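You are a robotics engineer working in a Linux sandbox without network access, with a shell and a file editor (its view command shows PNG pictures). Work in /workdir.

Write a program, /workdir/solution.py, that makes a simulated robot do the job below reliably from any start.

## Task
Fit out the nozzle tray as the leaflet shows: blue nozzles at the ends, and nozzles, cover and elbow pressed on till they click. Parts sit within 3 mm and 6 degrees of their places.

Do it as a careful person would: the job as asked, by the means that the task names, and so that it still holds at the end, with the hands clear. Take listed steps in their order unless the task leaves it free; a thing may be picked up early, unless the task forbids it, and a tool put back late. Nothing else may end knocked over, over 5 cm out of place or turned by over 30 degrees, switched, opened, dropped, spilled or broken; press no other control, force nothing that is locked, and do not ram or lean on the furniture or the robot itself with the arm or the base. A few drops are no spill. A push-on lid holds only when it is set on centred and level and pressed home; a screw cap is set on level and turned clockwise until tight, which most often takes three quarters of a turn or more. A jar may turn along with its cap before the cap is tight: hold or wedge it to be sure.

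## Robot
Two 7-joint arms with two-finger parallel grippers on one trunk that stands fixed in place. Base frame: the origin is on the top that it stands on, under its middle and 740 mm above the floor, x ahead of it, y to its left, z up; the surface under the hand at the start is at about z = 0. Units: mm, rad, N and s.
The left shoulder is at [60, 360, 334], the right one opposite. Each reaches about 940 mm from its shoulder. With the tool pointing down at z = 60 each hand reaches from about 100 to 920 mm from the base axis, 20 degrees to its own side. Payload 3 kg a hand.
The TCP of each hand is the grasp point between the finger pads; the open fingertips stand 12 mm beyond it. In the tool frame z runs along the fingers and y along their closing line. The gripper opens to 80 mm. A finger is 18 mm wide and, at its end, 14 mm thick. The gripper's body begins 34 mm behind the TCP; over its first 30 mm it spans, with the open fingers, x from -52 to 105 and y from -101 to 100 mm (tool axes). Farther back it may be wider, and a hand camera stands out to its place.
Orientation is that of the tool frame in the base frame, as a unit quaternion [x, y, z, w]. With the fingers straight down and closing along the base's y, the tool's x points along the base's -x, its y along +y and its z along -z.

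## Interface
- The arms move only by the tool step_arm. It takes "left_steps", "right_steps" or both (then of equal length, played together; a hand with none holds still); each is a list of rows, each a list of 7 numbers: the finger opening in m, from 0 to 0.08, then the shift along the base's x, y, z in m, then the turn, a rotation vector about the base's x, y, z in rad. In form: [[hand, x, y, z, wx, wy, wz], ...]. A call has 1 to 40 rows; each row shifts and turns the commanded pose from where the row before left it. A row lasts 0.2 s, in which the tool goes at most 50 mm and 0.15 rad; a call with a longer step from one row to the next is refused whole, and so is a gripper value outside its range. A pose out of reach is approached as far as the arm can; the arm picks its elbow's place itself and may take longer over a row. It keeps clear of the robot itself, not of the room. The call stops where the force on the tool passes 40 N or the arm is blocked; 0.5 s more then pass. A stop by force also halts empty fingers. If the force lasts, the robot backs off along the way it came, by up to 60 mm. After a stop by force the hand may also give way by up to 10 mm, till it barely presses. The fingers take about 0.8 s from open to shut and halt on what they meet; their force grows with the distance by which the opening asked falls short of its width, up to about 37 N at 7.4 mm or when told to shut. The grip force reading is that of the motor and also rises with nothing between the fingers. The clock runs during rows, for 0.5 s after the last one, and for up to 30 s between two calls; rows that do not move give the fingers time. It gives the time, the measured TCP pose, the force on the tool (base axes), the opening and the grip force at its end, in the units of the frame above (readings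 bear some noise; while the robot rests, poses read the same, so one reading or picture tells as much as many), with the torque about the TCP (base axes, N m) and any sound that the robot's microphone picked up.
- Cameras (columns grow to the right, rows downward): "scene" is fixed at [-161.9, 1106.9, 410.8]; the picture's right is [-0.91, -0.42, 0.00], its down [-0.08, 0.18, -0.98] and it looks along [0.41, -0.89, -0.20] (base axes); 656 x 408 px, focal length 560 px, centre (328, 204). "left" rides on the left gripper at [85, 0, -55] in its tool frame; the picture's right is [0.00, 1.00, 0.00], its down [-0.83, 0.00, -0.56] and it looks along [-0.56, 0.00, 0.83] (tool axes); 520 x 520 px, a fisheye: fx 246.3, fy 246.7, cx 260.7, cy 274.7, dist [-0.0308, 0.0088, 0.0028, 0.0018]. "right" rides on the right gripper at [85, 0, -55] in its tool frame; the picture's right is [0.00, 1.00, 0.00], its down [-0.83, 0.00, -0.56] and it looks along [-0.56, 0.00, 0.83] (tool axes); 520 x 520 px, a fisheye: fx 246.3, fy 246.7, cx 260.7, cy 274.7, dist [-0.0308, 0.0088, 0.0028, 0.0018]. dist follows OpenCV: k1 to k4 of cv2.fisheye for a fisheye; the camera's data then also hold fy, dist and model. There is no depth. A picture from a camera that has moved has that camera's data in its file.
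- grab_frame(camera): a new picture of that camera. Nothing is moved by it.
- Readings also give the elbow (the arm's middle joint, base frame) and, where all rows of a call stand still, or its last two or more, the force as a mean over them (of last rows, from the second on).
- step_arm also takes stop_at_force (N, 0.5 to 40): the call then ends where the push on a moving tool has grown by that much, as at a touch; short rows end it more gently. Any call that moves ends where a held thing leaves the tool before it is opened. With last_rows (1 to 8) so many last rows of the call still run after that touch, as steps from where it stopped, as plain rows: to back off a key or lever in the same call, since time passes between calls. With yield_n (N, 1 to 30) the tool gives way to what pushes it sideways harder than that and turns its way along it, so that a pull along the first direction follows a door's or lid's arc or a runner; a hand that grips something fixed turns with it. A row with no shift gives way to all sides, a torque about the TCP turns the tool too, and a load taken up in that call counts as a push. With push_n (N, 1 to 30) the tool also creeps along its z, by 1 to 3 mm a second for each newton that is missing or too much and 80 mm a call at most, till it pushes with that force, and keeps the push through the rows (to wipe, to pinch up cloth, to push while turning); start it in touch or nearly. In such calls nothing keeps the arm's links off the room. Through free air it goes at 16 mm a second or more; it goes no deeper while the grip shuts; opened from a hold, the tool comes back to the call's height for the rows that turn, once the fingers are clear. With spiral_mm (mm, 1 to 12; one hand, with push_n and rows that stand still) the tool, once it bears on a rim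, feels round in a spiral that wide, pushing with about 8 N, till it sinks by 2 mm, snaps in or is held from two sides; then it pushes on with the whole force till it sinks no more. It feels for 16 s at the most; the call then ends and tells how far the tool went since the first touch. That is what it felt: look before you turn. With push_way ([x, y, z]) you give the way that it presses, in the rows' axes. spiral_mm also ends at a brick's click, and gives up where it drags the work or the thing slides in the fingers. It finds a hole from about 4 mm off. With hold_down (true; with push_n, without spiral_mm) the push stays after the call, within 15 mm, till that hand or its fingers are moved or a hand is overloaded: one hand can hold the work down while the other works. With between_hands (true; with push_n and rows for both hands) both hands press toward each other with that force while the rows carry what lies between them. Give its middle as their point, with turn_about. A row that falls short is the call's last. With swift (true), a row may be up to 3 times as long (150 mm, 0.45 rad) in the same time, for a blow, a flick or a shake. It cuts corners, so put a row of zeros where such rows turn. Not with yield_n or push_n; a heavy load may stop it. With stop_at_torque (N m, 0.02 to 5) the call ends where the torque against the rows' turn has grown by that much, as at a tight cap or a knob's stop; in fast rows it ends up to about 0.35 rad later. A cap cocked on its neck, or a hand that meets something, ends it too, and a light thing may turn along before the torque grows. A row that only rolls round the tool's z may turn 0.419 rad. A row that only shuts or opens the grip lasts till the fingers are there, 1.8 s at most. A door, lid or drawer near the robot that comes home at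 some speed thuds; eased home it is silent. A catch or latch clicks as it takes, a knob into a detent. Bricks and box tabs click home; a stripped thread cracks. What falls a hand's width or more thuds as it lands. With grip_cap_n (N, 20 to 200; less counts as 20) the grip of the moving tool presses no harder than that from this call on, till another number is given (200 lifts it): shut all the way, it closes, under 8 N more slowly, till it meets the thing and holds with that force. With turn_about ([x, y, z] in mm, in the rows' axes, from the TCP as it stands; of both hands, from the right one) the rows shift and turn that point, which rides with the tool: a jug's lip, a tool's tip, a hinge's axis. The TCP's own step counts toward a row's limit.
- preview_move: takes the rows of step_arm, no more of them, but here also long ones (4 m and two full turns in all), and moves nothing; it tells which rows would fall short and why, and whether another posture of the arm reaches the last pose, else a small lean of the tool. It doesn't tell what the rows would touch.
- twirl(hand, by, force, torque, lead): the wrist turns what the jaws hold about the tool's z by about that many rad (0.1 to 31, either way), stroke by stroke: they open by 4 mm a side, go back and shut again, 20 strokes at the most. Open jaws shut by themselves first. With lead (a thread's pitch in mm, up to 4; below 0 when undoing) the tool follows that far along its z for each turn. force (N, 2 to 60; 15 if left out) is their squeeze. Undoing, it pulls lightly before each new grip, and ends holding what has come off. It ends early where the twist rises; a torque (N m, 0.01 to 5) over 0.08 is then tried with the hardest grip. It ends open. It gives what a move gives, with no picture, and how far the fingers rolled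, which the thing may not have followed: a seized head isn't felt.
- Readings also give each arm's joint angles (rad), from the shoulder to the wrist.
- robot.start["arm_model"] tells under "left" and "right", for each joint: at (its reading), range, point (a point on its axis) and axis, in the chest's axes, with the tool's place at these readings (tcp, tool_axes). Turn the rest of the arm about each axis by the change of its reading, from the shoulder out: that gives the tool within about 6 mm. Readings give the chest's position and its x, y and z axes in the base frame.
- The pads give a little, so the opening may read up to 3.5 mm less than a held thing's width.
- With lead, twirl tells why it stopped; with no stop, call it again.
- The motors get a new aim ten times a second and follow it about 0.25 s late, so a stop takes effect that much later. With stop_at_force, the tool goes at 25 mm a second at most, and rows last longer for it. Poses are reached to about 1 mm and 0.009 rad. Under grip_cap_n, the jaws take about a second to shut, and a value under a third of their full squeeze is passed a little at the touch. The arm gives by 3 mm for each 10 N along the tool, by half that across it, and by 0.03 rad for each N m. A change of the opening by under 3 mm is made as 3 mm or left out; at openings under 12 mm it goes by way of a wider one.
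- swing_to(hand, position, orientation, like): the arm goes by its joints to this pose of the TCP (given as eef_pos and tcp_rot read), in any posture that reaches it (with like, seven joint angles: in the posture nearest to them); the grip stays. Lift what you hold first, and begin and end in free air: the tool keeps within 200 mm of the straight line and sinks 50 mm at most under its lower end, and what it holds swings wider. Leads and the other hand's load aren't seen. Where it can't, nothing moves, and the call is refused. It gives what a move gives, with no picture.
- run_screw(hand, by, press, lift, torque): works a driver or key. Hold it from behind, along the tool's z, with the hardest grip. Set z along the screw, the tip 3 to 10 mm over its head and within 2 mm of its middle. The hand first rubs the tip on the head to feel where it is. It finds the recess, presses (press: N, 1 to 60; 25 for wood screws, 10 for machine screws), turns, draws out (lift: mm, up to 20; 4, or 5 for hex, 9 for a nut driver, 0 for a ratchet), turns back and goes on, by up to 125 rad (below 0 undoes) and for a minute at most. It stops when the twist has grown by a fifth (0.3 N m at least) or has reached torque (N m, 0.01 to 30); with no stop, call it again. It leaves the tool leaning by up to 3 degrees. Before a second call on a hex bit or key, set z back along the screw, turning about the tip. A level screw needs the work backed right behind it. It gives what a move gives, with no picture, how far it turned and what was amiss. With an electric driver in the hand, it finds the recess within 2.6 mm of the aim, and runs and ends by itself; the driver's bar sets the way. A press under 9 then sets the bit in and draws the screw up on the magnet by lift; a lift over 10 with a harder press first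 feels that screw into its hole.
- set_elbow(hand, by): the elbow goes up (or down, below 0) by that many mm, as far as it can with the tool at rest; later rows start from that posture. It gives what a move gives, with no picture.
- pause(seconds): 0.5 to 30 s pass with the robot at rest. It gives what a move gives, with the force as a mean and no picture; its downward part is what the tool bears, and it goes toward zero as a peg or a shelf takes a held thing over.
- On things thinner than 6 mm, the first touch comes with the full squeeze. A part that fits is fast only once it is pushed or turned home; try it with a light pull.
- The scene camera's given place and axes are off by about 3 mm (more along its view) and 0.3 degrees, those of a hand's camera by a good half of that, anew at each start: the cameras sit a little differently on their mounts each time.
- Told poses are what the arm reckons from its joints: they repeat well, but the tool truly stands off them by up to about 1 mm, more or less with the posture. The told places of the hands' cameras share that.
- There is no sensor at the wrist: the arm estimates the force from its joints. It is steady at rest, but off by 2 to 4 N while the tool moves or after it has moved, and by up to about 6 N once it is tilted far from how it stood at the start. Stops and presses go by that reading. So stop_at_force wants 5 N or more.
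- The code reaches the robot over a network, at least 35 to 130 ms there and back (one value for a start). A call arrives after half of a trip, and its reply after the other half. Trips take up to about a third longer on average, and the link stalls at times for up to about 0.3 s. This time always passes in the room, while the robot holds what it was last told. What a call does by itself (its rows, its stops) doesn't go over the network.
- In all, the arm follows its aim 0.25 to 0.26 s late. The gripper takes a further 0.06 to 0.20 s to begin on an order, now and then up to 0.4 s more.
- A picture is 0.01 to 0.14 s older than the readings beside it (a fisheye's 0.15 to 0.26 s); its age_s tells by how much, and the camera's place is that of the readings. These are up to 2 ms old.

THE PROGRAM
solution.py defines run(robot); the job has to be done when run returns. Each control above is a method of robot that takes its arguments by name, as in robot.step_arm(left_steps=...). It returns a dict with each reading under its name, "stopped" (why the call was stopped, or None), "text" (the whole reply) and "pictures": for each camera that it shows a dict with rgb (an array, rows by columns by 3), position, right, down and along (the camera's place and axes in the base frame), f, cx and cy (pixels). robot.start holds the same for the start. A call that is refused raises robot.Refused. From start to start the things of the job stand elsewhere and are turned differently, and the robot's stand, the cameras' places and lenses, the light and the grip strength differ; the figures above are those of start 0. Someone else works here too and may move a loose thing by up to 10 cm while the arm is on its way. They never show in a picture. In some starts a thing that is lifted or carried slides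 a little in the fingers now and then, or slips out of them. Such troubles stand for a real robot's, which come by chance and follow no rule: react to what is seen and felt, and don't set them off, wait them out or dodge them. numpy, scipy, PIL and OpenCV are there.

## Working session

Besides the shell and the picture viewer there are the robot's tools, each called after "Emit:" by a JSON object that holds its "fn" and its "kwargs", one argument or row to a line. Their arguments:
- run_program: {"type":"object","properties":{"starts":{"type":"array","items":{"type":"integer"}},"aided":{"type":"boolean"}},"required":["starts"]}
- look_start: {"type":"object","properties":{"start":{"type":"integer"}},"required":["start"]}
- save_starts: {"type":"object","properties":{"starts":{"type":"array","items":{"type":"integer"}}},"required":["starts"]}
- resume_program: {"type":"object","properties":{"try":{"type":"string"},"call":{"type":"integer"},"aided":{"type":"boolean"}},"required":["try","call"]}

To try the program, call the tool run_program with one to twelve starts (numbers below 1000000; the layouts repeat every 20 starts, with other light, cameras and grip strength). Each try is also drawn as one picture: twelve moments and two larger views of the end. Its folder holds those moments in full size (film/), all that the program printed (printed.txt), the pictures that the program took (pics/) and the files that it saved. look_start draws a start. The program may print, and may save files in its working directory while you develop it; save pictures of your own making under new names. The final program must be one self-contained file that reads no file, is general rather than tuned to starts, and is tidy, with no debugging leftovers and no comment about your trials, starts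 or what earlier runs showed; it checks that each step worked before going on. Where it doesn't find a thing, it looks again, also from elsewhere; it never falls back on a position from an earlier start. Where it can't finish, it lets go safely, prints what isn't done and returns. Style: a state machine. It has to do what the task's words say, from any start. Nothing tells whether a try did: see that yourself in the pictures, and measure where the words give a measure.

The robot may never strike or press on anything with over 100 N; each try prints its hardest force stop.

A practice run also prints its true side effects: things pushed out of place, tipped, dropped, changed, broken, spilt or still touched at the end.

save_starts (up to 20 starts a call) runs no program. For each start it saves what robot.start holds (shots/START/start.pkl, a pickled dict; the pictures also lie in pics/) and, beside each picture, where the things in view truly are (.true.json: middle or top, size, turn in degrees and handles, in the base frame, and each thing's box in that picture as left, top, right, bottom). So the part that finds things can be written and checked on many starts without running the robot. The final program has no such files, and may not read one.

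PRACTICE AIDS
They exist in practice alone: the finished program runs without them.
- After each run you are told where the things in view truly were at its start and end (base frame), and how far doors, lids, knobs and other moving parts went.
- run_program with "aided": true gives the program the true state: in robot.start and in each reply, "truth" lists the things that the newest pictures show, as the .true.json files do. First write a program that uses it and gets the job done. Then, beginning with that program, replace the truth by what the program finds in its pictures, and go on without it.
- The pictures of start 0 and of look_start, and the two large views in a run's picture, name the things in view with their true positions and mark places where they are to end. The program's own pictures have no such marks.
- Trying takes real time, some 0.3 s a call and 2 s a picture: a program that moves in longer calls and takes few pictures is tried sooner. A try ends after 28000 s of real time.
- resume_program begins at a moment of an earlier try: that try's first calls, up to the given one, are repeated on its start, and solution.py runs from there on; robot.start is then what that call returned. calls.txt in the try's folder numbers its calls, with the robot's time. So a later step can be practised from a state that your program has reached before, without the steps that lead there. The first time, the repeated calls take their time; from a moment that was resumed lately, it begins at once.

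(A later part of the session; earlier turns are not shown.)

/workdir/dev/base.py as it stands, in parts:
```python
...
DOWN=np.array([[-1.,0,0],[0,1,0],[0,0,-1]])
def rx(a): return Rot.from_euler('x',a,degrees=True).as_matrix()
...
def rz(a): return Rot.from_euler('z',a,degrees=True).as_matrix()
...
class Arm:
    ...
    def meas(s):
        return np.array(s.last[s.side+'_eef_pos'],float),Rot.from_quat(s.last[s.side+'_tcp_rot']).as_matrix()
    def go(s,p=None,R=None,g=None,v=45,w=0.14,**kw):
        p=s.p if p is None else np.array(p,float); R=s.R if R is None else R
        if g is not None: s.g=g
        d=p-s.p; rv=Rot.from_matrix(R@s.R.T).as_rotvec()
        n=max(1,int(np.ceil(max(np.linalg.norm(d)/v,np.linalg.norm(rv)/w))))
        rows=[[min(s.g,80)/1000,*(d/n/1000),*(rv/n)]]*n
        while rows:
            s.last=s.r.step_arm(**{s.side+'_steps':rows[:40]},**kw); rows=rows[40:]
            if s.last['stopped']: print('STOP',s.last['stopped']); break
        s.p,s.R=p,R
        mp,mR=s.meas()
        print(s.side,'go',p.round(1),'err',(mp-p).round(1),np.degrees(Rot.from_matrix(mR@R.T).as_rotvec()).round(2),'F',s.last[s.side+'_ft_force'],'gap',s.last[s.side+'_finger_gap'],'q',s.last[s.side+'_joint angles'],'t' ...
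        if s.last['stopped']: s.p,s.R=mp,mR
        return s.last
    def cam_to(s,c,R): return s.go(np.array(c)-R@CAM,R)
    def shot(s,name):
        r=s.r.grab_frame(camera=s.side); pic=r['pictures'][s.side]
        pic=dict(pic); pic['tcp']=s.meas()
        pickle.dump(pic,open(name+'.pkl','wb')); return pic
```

View /workdir/runs/003_start0/film.png

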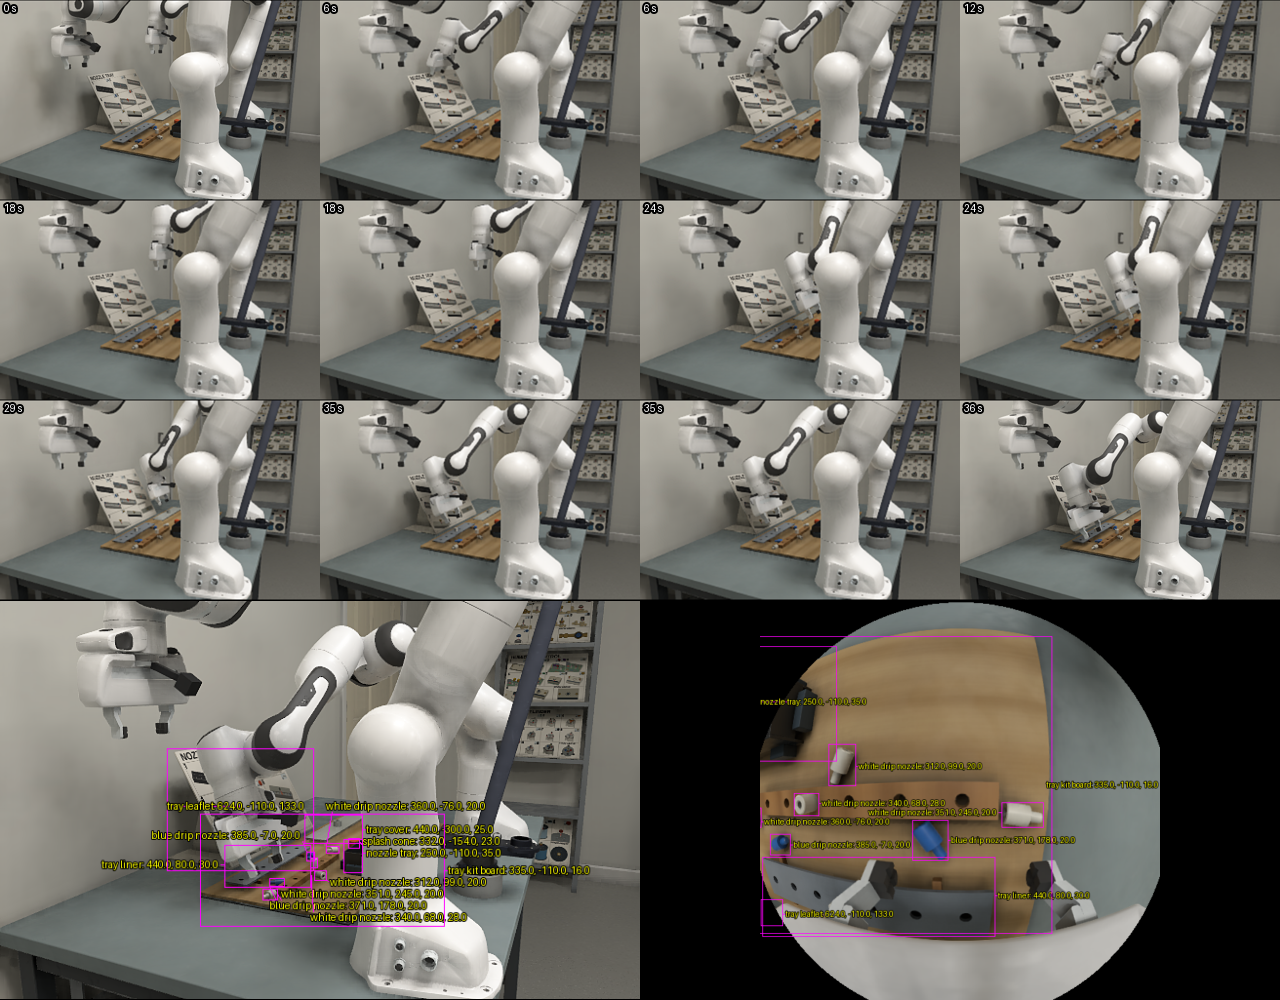

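```bash
cd /workdir; mkdir -p v; cat > dev/vis.py <<'E'
import numpy as np, cv2, pickle, json
def project(pic,P):
    P=np.asarray(P,float); d=P-np.asarray(pic['position'])
    x=d@np.asarray(pic['right']); y=d@np.asarray(pic['down']); z=d@np.asarray(pic['along'])
    if pic.get('model')=='fisheye':
        r=np.hypot(x,y)+1e-9; th=np.arctan2(r,z); k=pic['dist']; t2=th*th
        td=th*(1+t2*(k[0]+t2*(k[1]+t2*(k[2]+t2*k[3]))))
        return np.stack([pic['cx']+pic['f']*td*x/r,pic['cy']+pic['fy']*td*y/r],-1)
    return np.stack([pic['cx']+pic['f']*x/z,pic['cy']+pic['f']*y/z],-1)
def plane(pic,o,u,v,w,h,s):
    a,b=np.meshgrid((np.arange(w)-w/2)/s,(np.arange(h)-h/2)/s)
    P=np.asarray(o)+a[...,None]*np.asarray(u)+b[...,None]*np.asarray(v)
    m=project(pic,P).astype(np.float32)
    return cv2.remap(pic['rgb'],m[...,0],m[...,1],cv2.INTER_CUBIC)
def load(f):
    if f.endswith('.pkl'): return pickle.load(open(f,'rb'))
    p=json.load(open(f[:-4]+'.json')); p['rgb']=cv2.imread(f)[...,::-1].copy()
    for k in('position','right','down','along'): p[k]=np.array(p[k])
    return p
def save(f,im): cv2.imwrite('/workdir/v/'+f,np.ascontiguousarray(im[...,::-1]) if im.ndim==3 else im)
def bright(im,q=99.5):
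    return np.clip(im.astype(float)*255/np.percentile(im,q),0,255).astype(np.uint8)
E
cat > dev/t1.py <<'E'
import sys; sys.path.insert(0,'dev')
from vis import *
up=np.array([0.59,0,0.81]); c=np.array([624,-110,133.])
p=load('runs/003_start0/leaf.pkl')
save('leaf.png',bright(plane(p,c,[0,-1,0],-up,1350,1050,3)))
rows=[]
for i,u in enumerate([85,0,-90]):
    r=[]
    for j,y in enumerate([135,0,-135]):
        p=load(f'runs/003_start0/leaf{i}{j}.pkl')
        r.append(bright(plane(p,c+up*u+[0,y,0],[0,-1,0],-up,600,480,4)))
    rows.append(np.hstack(r))
save('leaf9.png',np.vstack(rows))
E
python3 dev/t1.py
```

```text
(no output)
```

View /workdir/v/leaf.png

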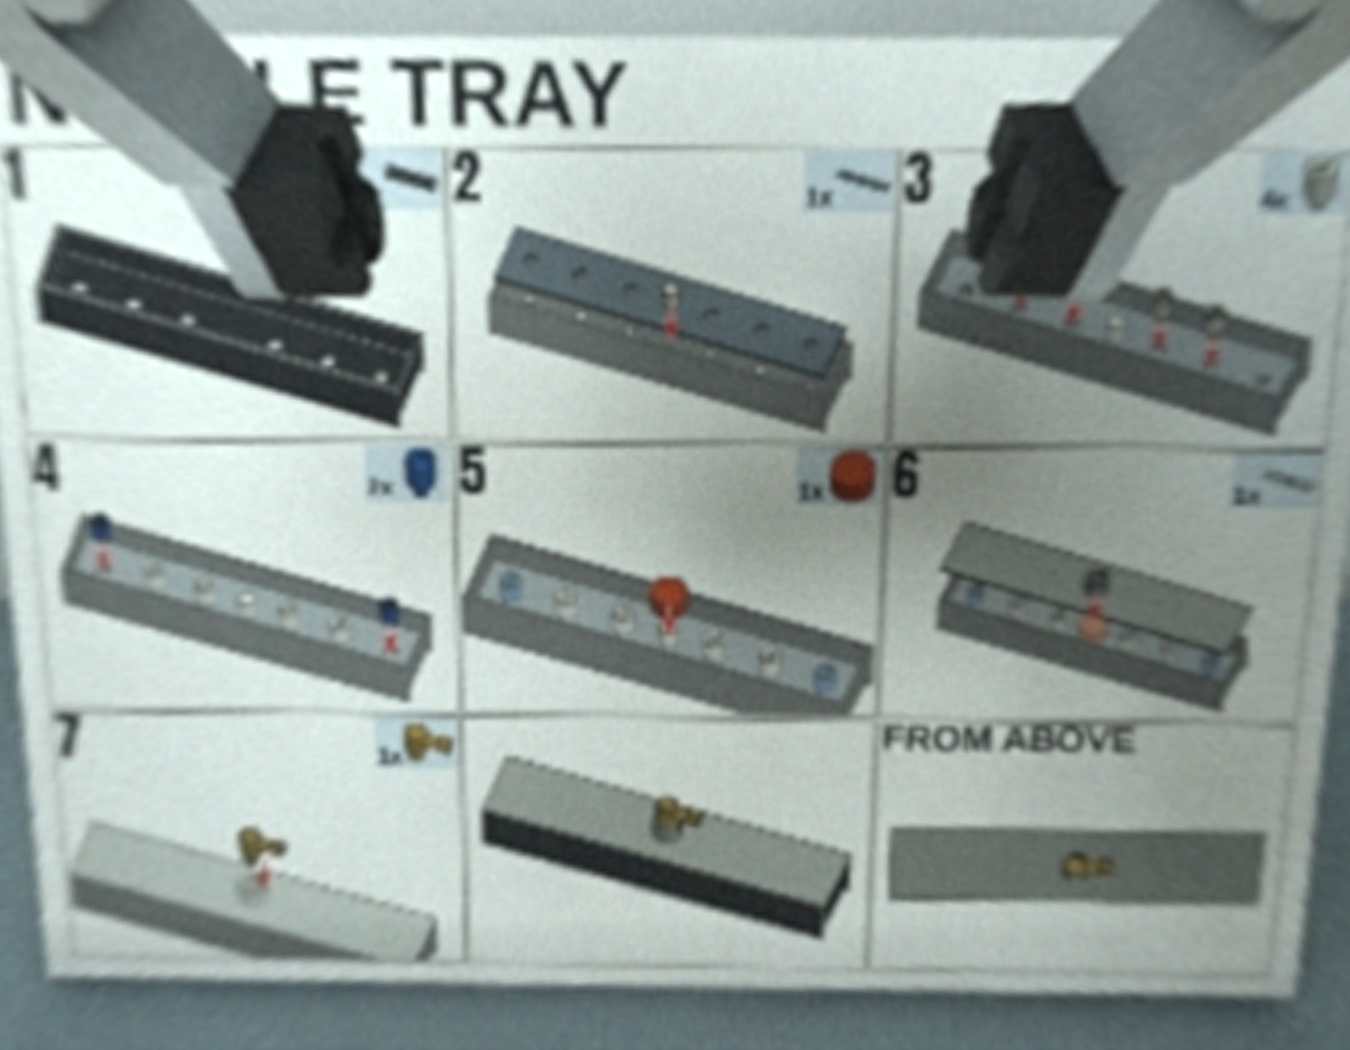

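View /workdir/v/leaf9.png

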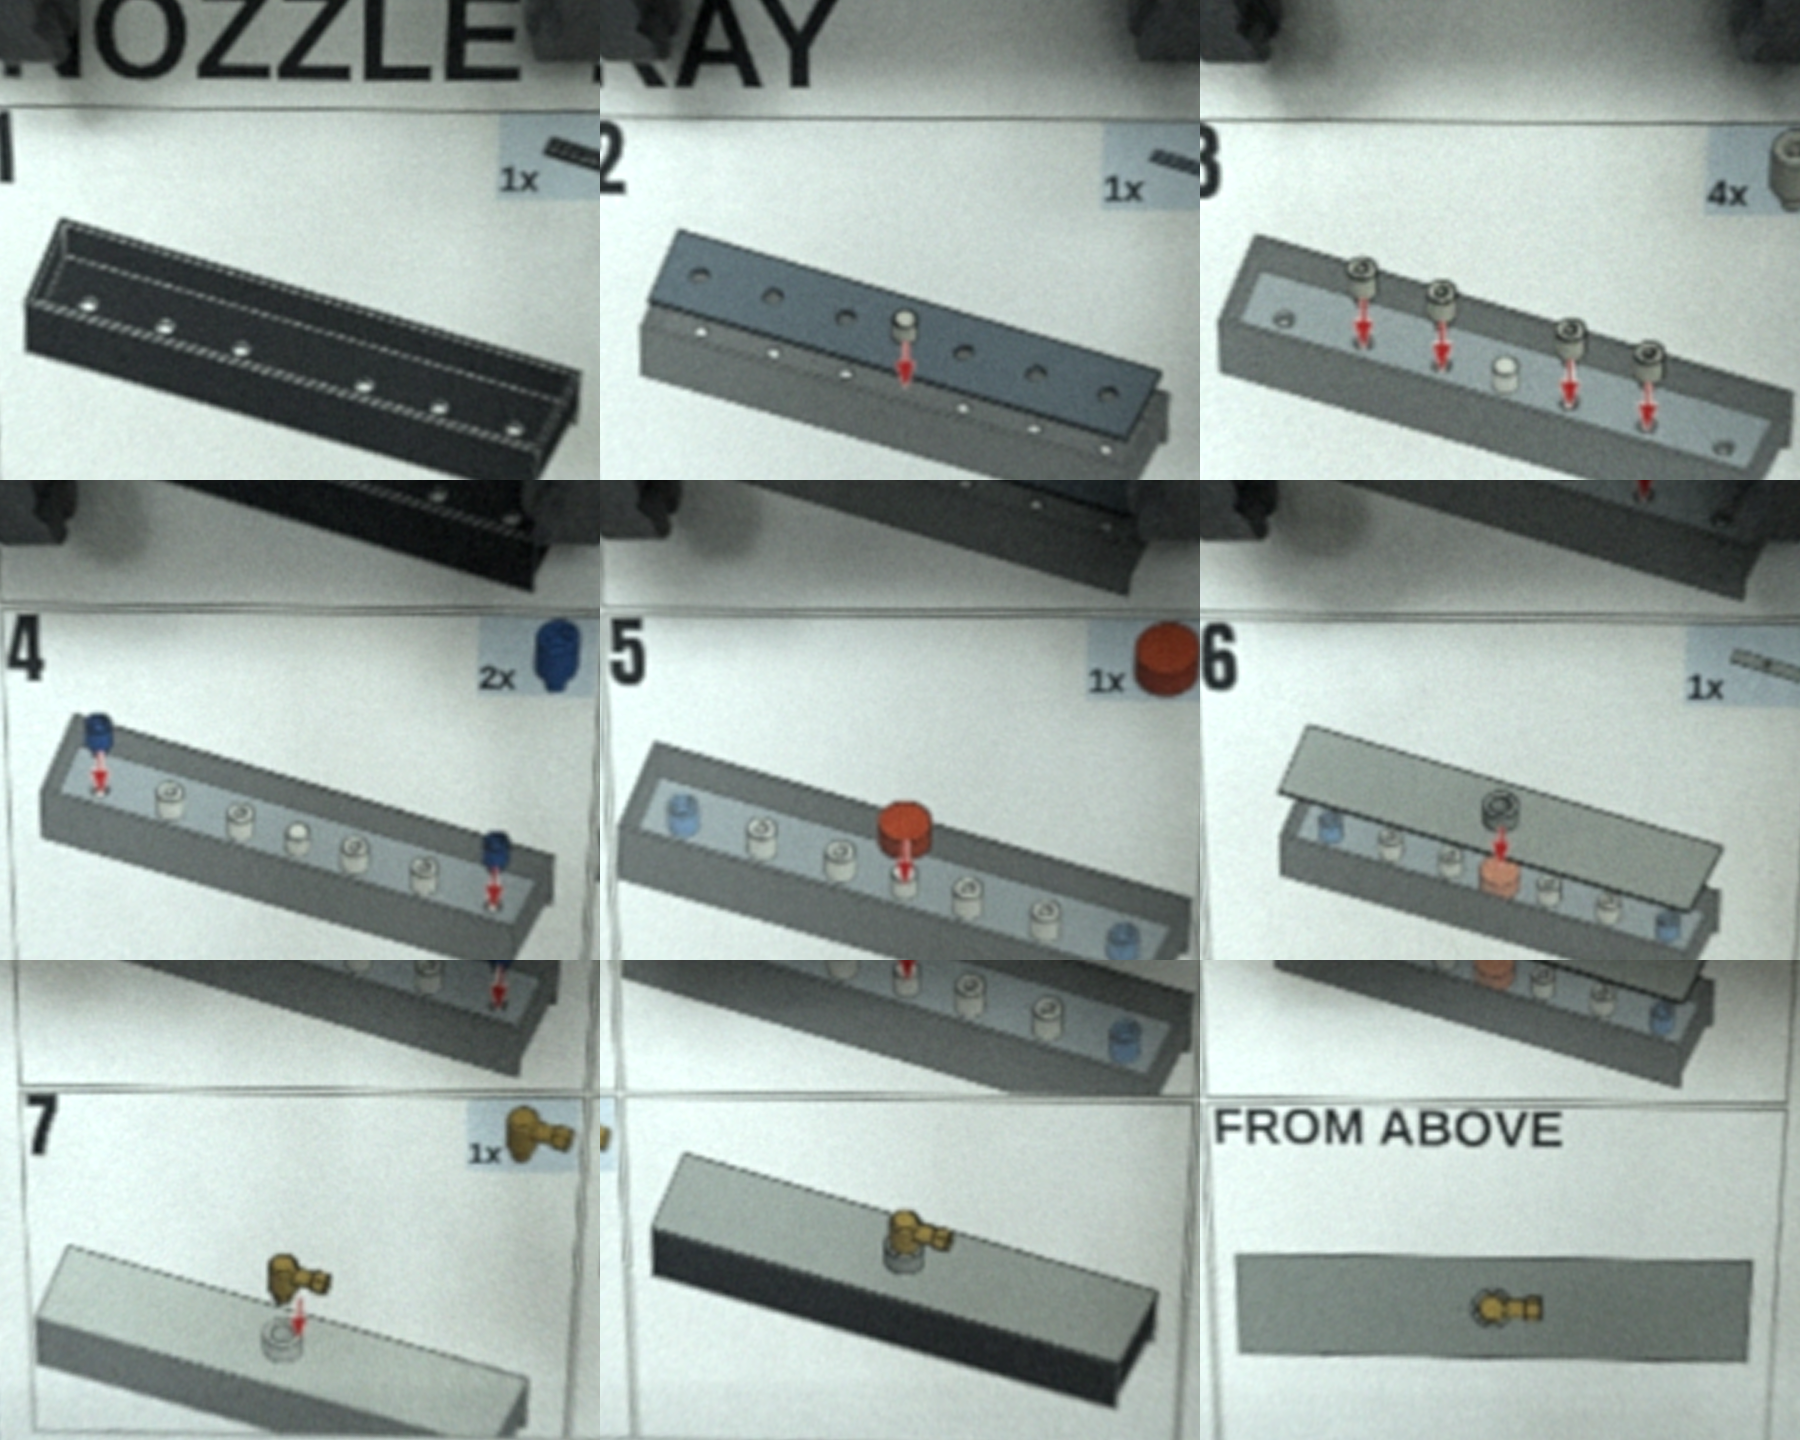

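```bash
cd /workdir; cat > dev/t2.py <<'E'
import sys; sys.path.insert(0,'dev')
from vis import *
ims=[bright(load(f'runs/003_start0/top{i}.pkl')['rgb'],99.8) for i in range(10)]
up=lambda a:cv2.resize(a,None,fx=1.6,fy=1.6,interpolation=cv2.INTER_CUBIC)
save('a.png',up(np.vstack([np.hstack(ims[0:2]),np.hstack(ims[2:4])])))
save('b.png',up(np.vstack([np.hstack(ims[4:6]),np.hstack(ims[6:8])])))
E
python3 dev/t2.py
```

```text
(no output)
```

View /workdir/v/a.png

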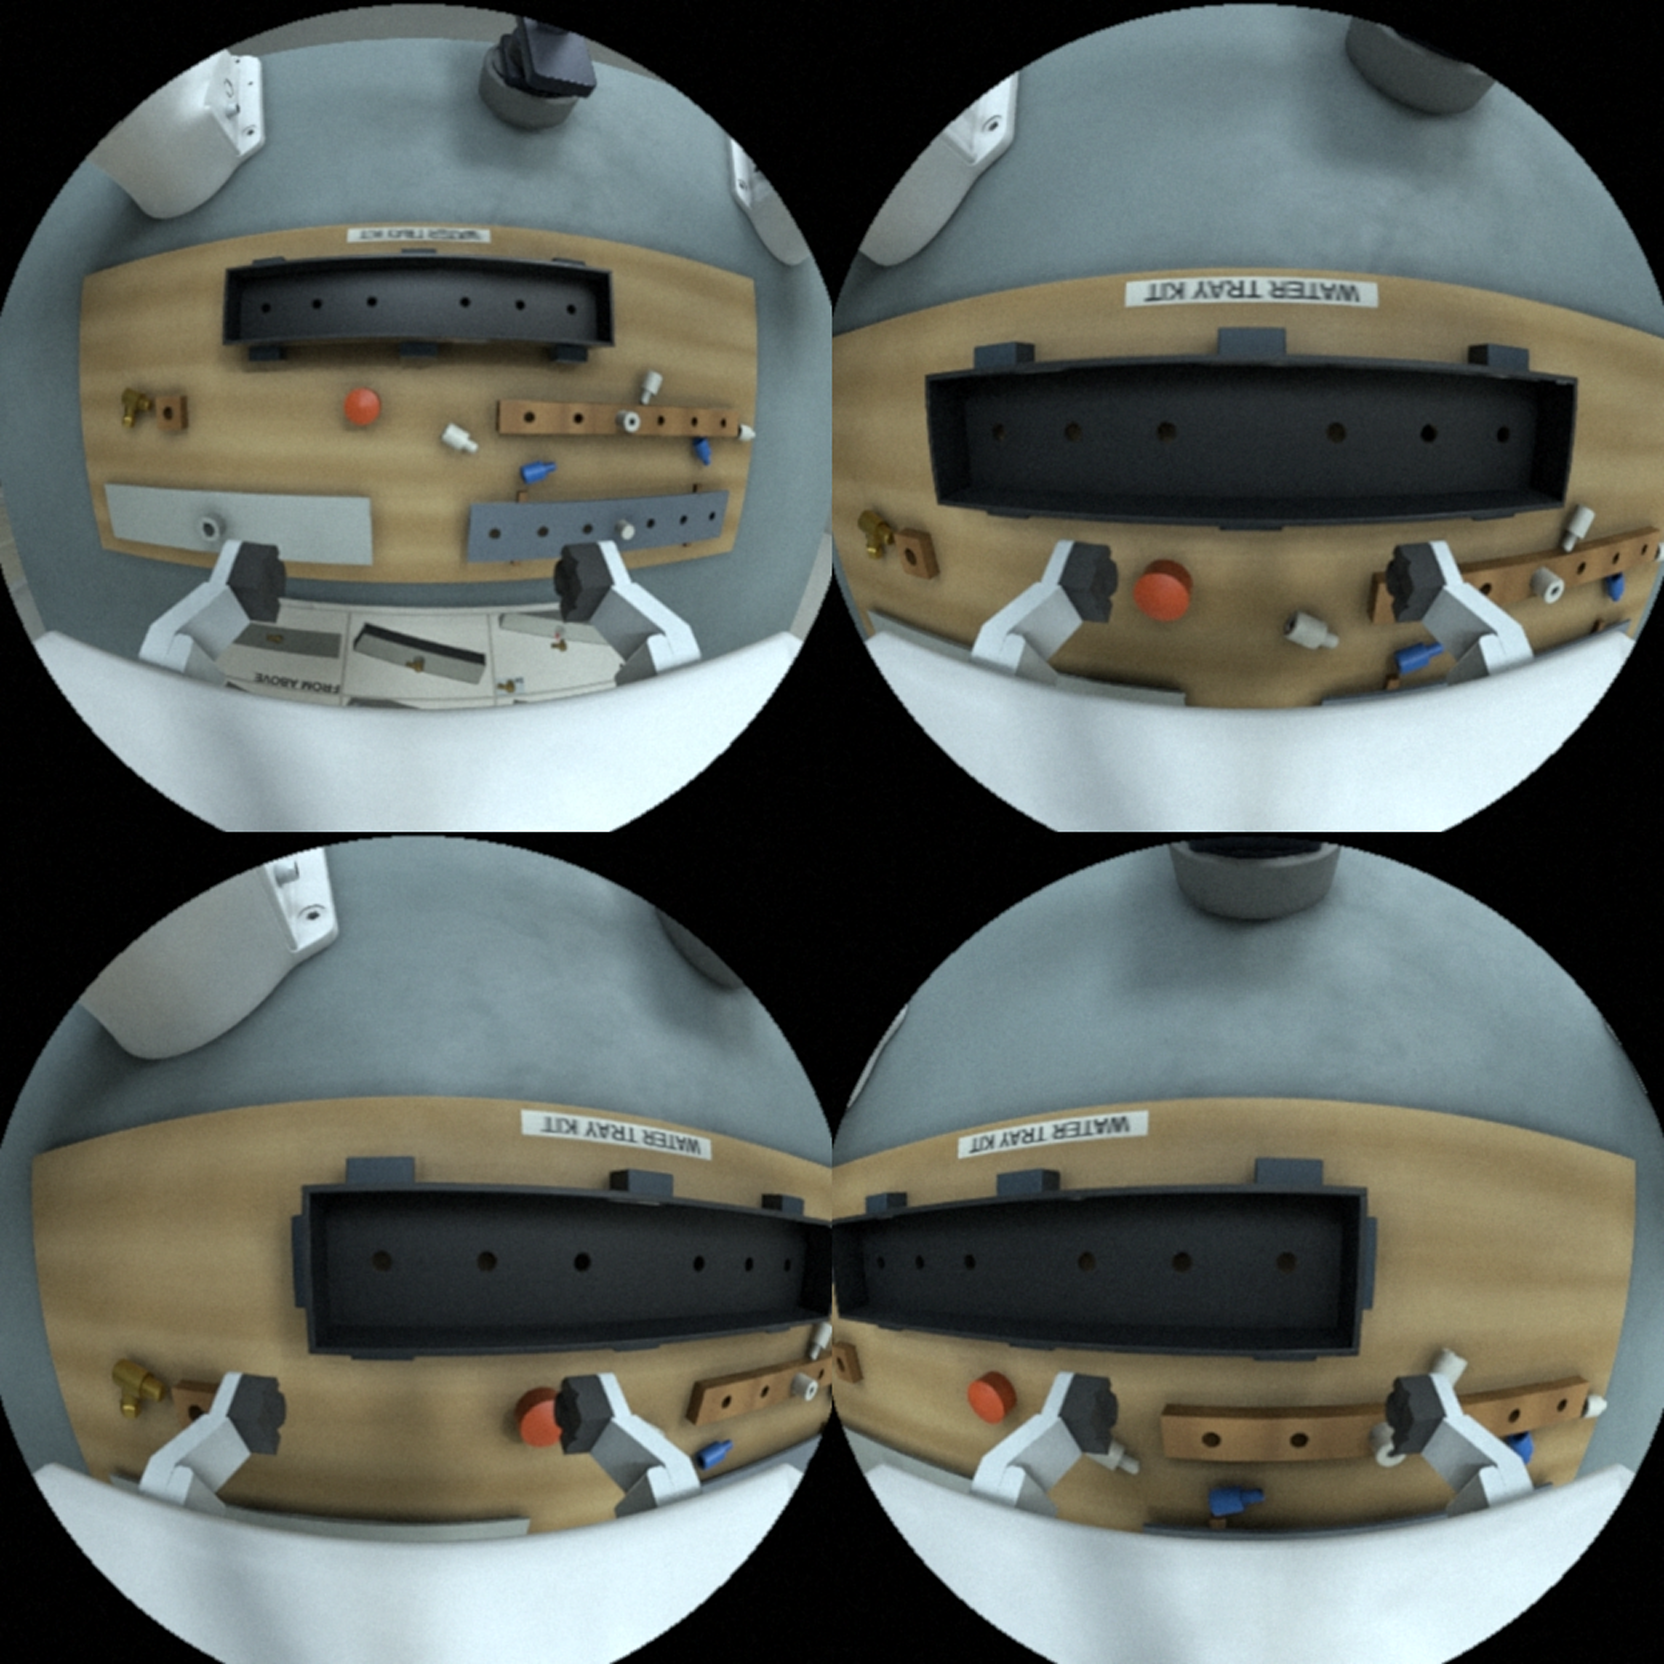

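View /workdir/v/b.png

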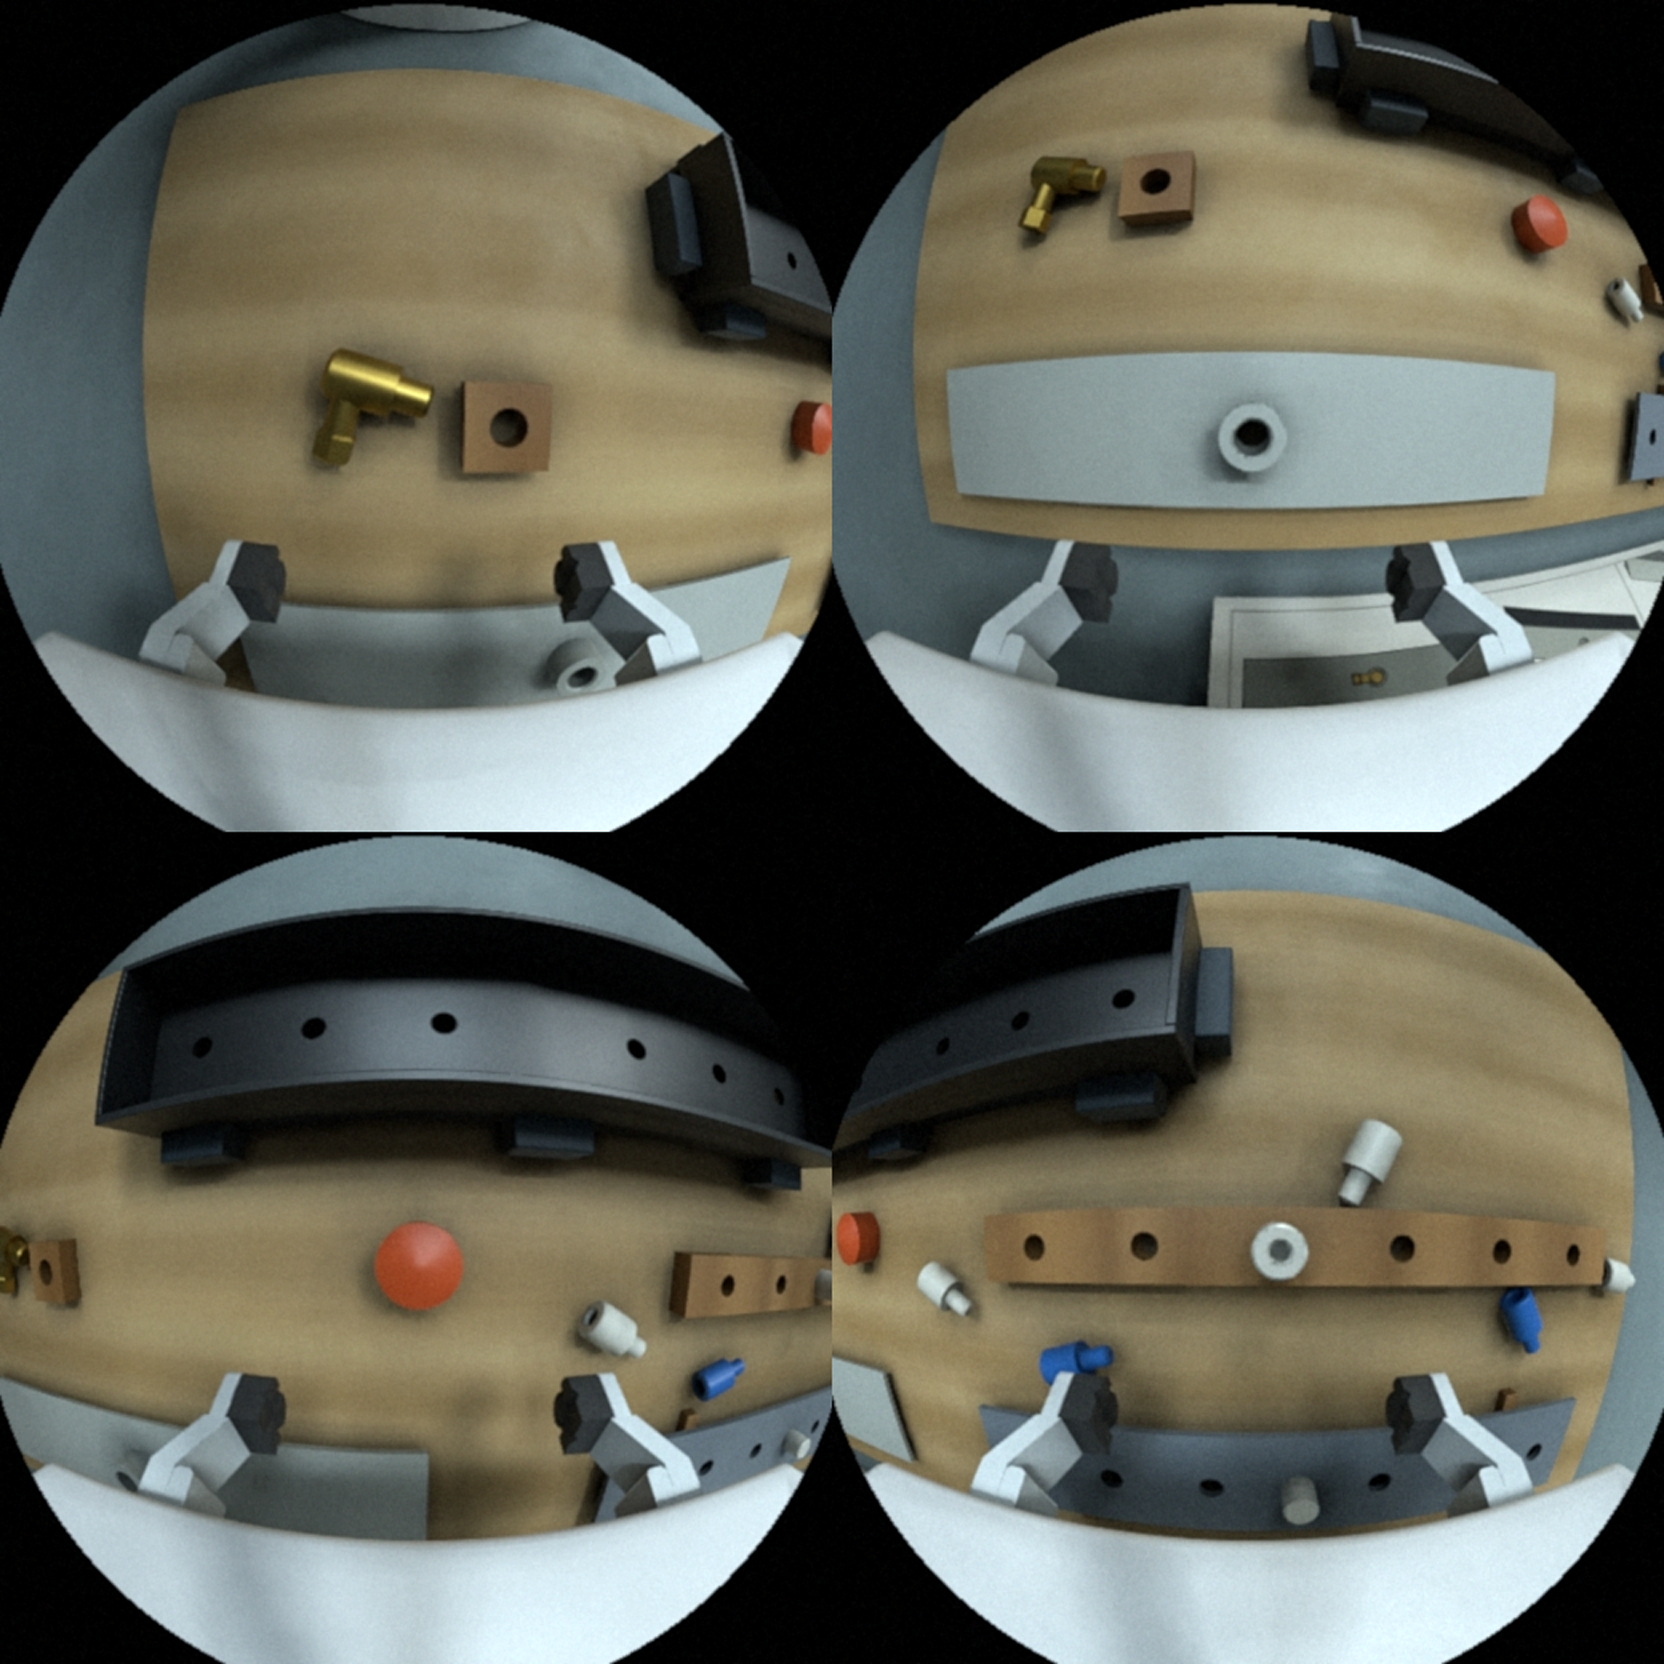

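```bash
cd /workdir; sed -i "s/        print(s.side,'go'/        if VERB: print(s.side,'go'/; s/^CAM=/VERB=0\nCAM=/" dev/base.py; cat dev/base.py > solution.py; cat >> solution.py <<'E'
def run(robot):
    R=Arm(robot,'right'); L=Arm(robot,'left')
    R.go([400,-110,260])
    Rl=rx(-56)@rz(-90)@DOWN
    print(Rl.round(2))
    L.go([400,300,300],rz(-90)@DOWN)
    L.cam_to([400,130,280],Rl)
    def both(n):
        p=L.shot(n); p['other']=R.meas(); p['gap']=R.last['right_finger_gap']; pickle.dump(p,open(n+'.pkl','wb'))
    both('h0')
    R.go(R=rz(45)@DOWN); both('h1')
    R.go(R=rz(90)@DOWN); L.cam_to([400,50,280],Rl); both('h2')
    R.go(g=16); R.go(); R.go(); both('h3')
    L.cam_to([400,10,260],Rl); both('h4'); R.shot('own16')
    R.go(g=0); R.go(); R.go(); both('h5'); R.shot('own0');print(R.last['text'])
    L.cam_to([400,130,280],Rl)
    R.go(R=DOWN); L.cam_to([400,60,255],Rl); both('h6')
    L.cam_to([400,130,280],Rl)
    R.go(R=rz(-90)@DOWN); both('h7')
    L.go([400,350,300])
    R.go([330,-200,260],DOWN,g=80)
    # oblique views of the parts
    for i,(x,y,z) in enumerate([(440,-300,95),(335,-370,95),(332,-154,95),(360,-60,100),(440,80,100),(340,60,100)]):
        R.go([x-10,y,130]); R.go([x-10,y,z-15]); R.shot(f'o{i}'); R.go([x-10,y,130])
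    R.go([300,-110,150],rz(90)@DOWN); R.go([250,-150,100]); R.shot('o6'); R.go([250,-20,100]); R.shot('o7');
E
```

```text
(no output)
```

Emit:
{"fn": "run_program", "kwargs": {
  "starts": [0]
}}

```text
start 0: the program ran to its end; ended at 59 s after 59 calls; force stops 0; side effects: none; picture: runs/004_start0/film.png
truly, at the start (base frame, mm): tray liner middle [440.0, 80.0, 30.0], turned -90.0 degrees; splash cone middle [332.0, -154.0, 23.0], turned 41.0 degrees; white drip nozzle middle [351.0, 245.0, 20.0], turned 82.0 degrees; white drip nozzle middle [312.0, 99.0, 20.0], turned -26.0 degrees; blue drip nozzle middle [371.0, 178.0, 20.0], turned 35.0 degrees; white drip nozzle middle [340.0, 68.0, 28.0], turned -90.0 degrees; white drip nozzle middle [360.0, -76.0, 20.0], turned 59.0 degrees; blue drip nozzle middle [385.0, -7.0, 20.0], turned 105.0 degrees; tray cover middle [440.0, -300.0, 25.0], turned -90.0 degrees; feed elbow middle [331.0, -387.0, 20.0], turned -18.0 degrees; tray leaflet middle [624.0, -110.0, 133.0], turned -91.0 degrees; tray kit board middle [335.0, -110.0, 16.0], turned -90.0 degrees; nozzle tray middle [250.0, -110.0, 35.0], turned -90.0 degrees
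truly, at the end (base frame, mm): tray liner middle [440.0, 80.0, 30.0], turned -90.0 degrees; splash cone middle [332.0, -154.0, 23.0], turned 41.0 degrees; white drip nozzle middle [351.0, 245.0, 20.0], turned 82.0 degrees; white drip nozzle middle [312.0, 99.0, 20.0], turned -26.0 degrees; blue drip nozzle middle [371.0, 178.0, 20.0], turned 35.0 degrees; white drip nozzle middle [340.0, 68.0, 28.0], turned -90.0 degrees; white drip nozzle middle [360.0, -76.0, 20.0], turned 59.0 degrees; blue drip nozzle middle [385.0, -7.0, 20.0], turned 105.0 degrees; tray cover middle [440.0, -300.0, 25.0], turned -90.0 degrees; feed elbow middle [331.0, -387.0, 20.0], turned -18.0 degrees; nozzle tray middle [250.0, -110.0, 35.0], turned -90.0 degrees; tray kit board middle [335.0, -110.0, 16.0], turned -90.0 degrees; tray leaflet middle [624.0, -110.0, 133.0], turned -91.0 degrees
[[-0.    1.    0.  ]
 [ 0.56  0.   -0.83]
 [-0.83 -0.   -0.56]]
time_s: 17.6
left_eef_pos: [400.3, -79.7, 300.1]
left_tcp_rot: [0.623, 0.625, -0.331, 0.334]
left_ft_force: [0.1, 11.1, 1.1]
left_mean force: [0.11, 11.09, 1.23]
left_ft_torque: [-0.33, 0.13, 0.07]
left_finger_gap: 79.9
left_grasp_force: 0.0
left_joint angles: [1.196, -0.084, -0.349, 2.409, 1.595, 0.559, -2.082]
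left_elbow: [105.0, 322.8, 655.1]
right_eef_pos: [399.7, -112.9, 258.1]
right_tcp_rot: [-0.706, 0.708, 0.005, 0.002]
right_ft_force: [1.3, -10.0, -2.9]
right_mean force: [1.34, -9.96, -3.0]
right_ft_torque: [0.34, 0.14, -0.1]
right_finger_gap: 0.0
right_grasp_force: 28.2
right_joint angles: [0.466, -0.286, 0.161, 2.587, 0.075, 0.836, -0.998]
right_elbow: [43.9, -352.9, 659.9]
right joints allow a turn about the tool's z of: [3.316, -2.793]
chest position: [0.1, -0.1, 334.1]
chest axes: [[1.0, 0.0, 0.0], [0.0, 1.0, 0.0], [0.0, 0.0, 1.0]]
```

```bash
cd /workdir; cat > dev/t3.py <<'E'
import sys; sys.path.insert(0,'dev')
from vis import *
def grid(im,s,x0,y0,step=10):
    im=im.copy(); h,w=im.shape[:2]
    ov=im.copy()
    for k in range(-30,31):
        x=int(round(w/2+(k*step-x0)*s)); y=int(round(h/2-(k*step-y0)*s))
        c=(255,0,0) if k==0 else (0,160,255)
        cv2.line(ov,(x,0),(x,h),c,1); cv2.line(ov,(0,y),(w,y),c,1)
        if k%2==0:
            cv2.putText(im,str(k*step),(x+1,12),0,.4,(255,255,0),1); cv2.putText(im,str(k*step),(0,y-1),0,.4,(255,255,0),1)
            cv2.putText(ov,str(k*step),(x+1,12),0,.4,(255,255,0),1); cv2.putText(ov,str(k*step),(0,y-1),0,.4,(255,255,0),1)
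    return cv2.addWeighted(im,.7,ov,.3,0)
if __name__=='__main__':
    ims=[]
    for n in ['h0','h6','h3','h7']:
        p=load(f'runs/004_start0/{n}.pkl'); o,R=p['other']; print(n,o,p['gap'],p['position'])
        ims.append(grid(bright(plane(p,o+[0,0,60],[1,0,0],[0,0,-1],780,600,3)),3,0,60))
    save('a.png',np.vstack([np.hstack(ims[:2]),np.hstack(ims[2:])]))
E
python3 dev/t3.py
```

```text
h0 [ 399.5 -109.5  259.4] 79.9 [399.1 129.5 279.9]
h6 [ 399.9 -110.   260.4] 0.0 [400.9  65.2 256.4]
h3 [ 399.7 -110.   259.8] 16.0 [399.   49.7 279.6]
h7 [ 400.2 -110.7  259.6] 0.0 [399.3 130.1 280. ]
```

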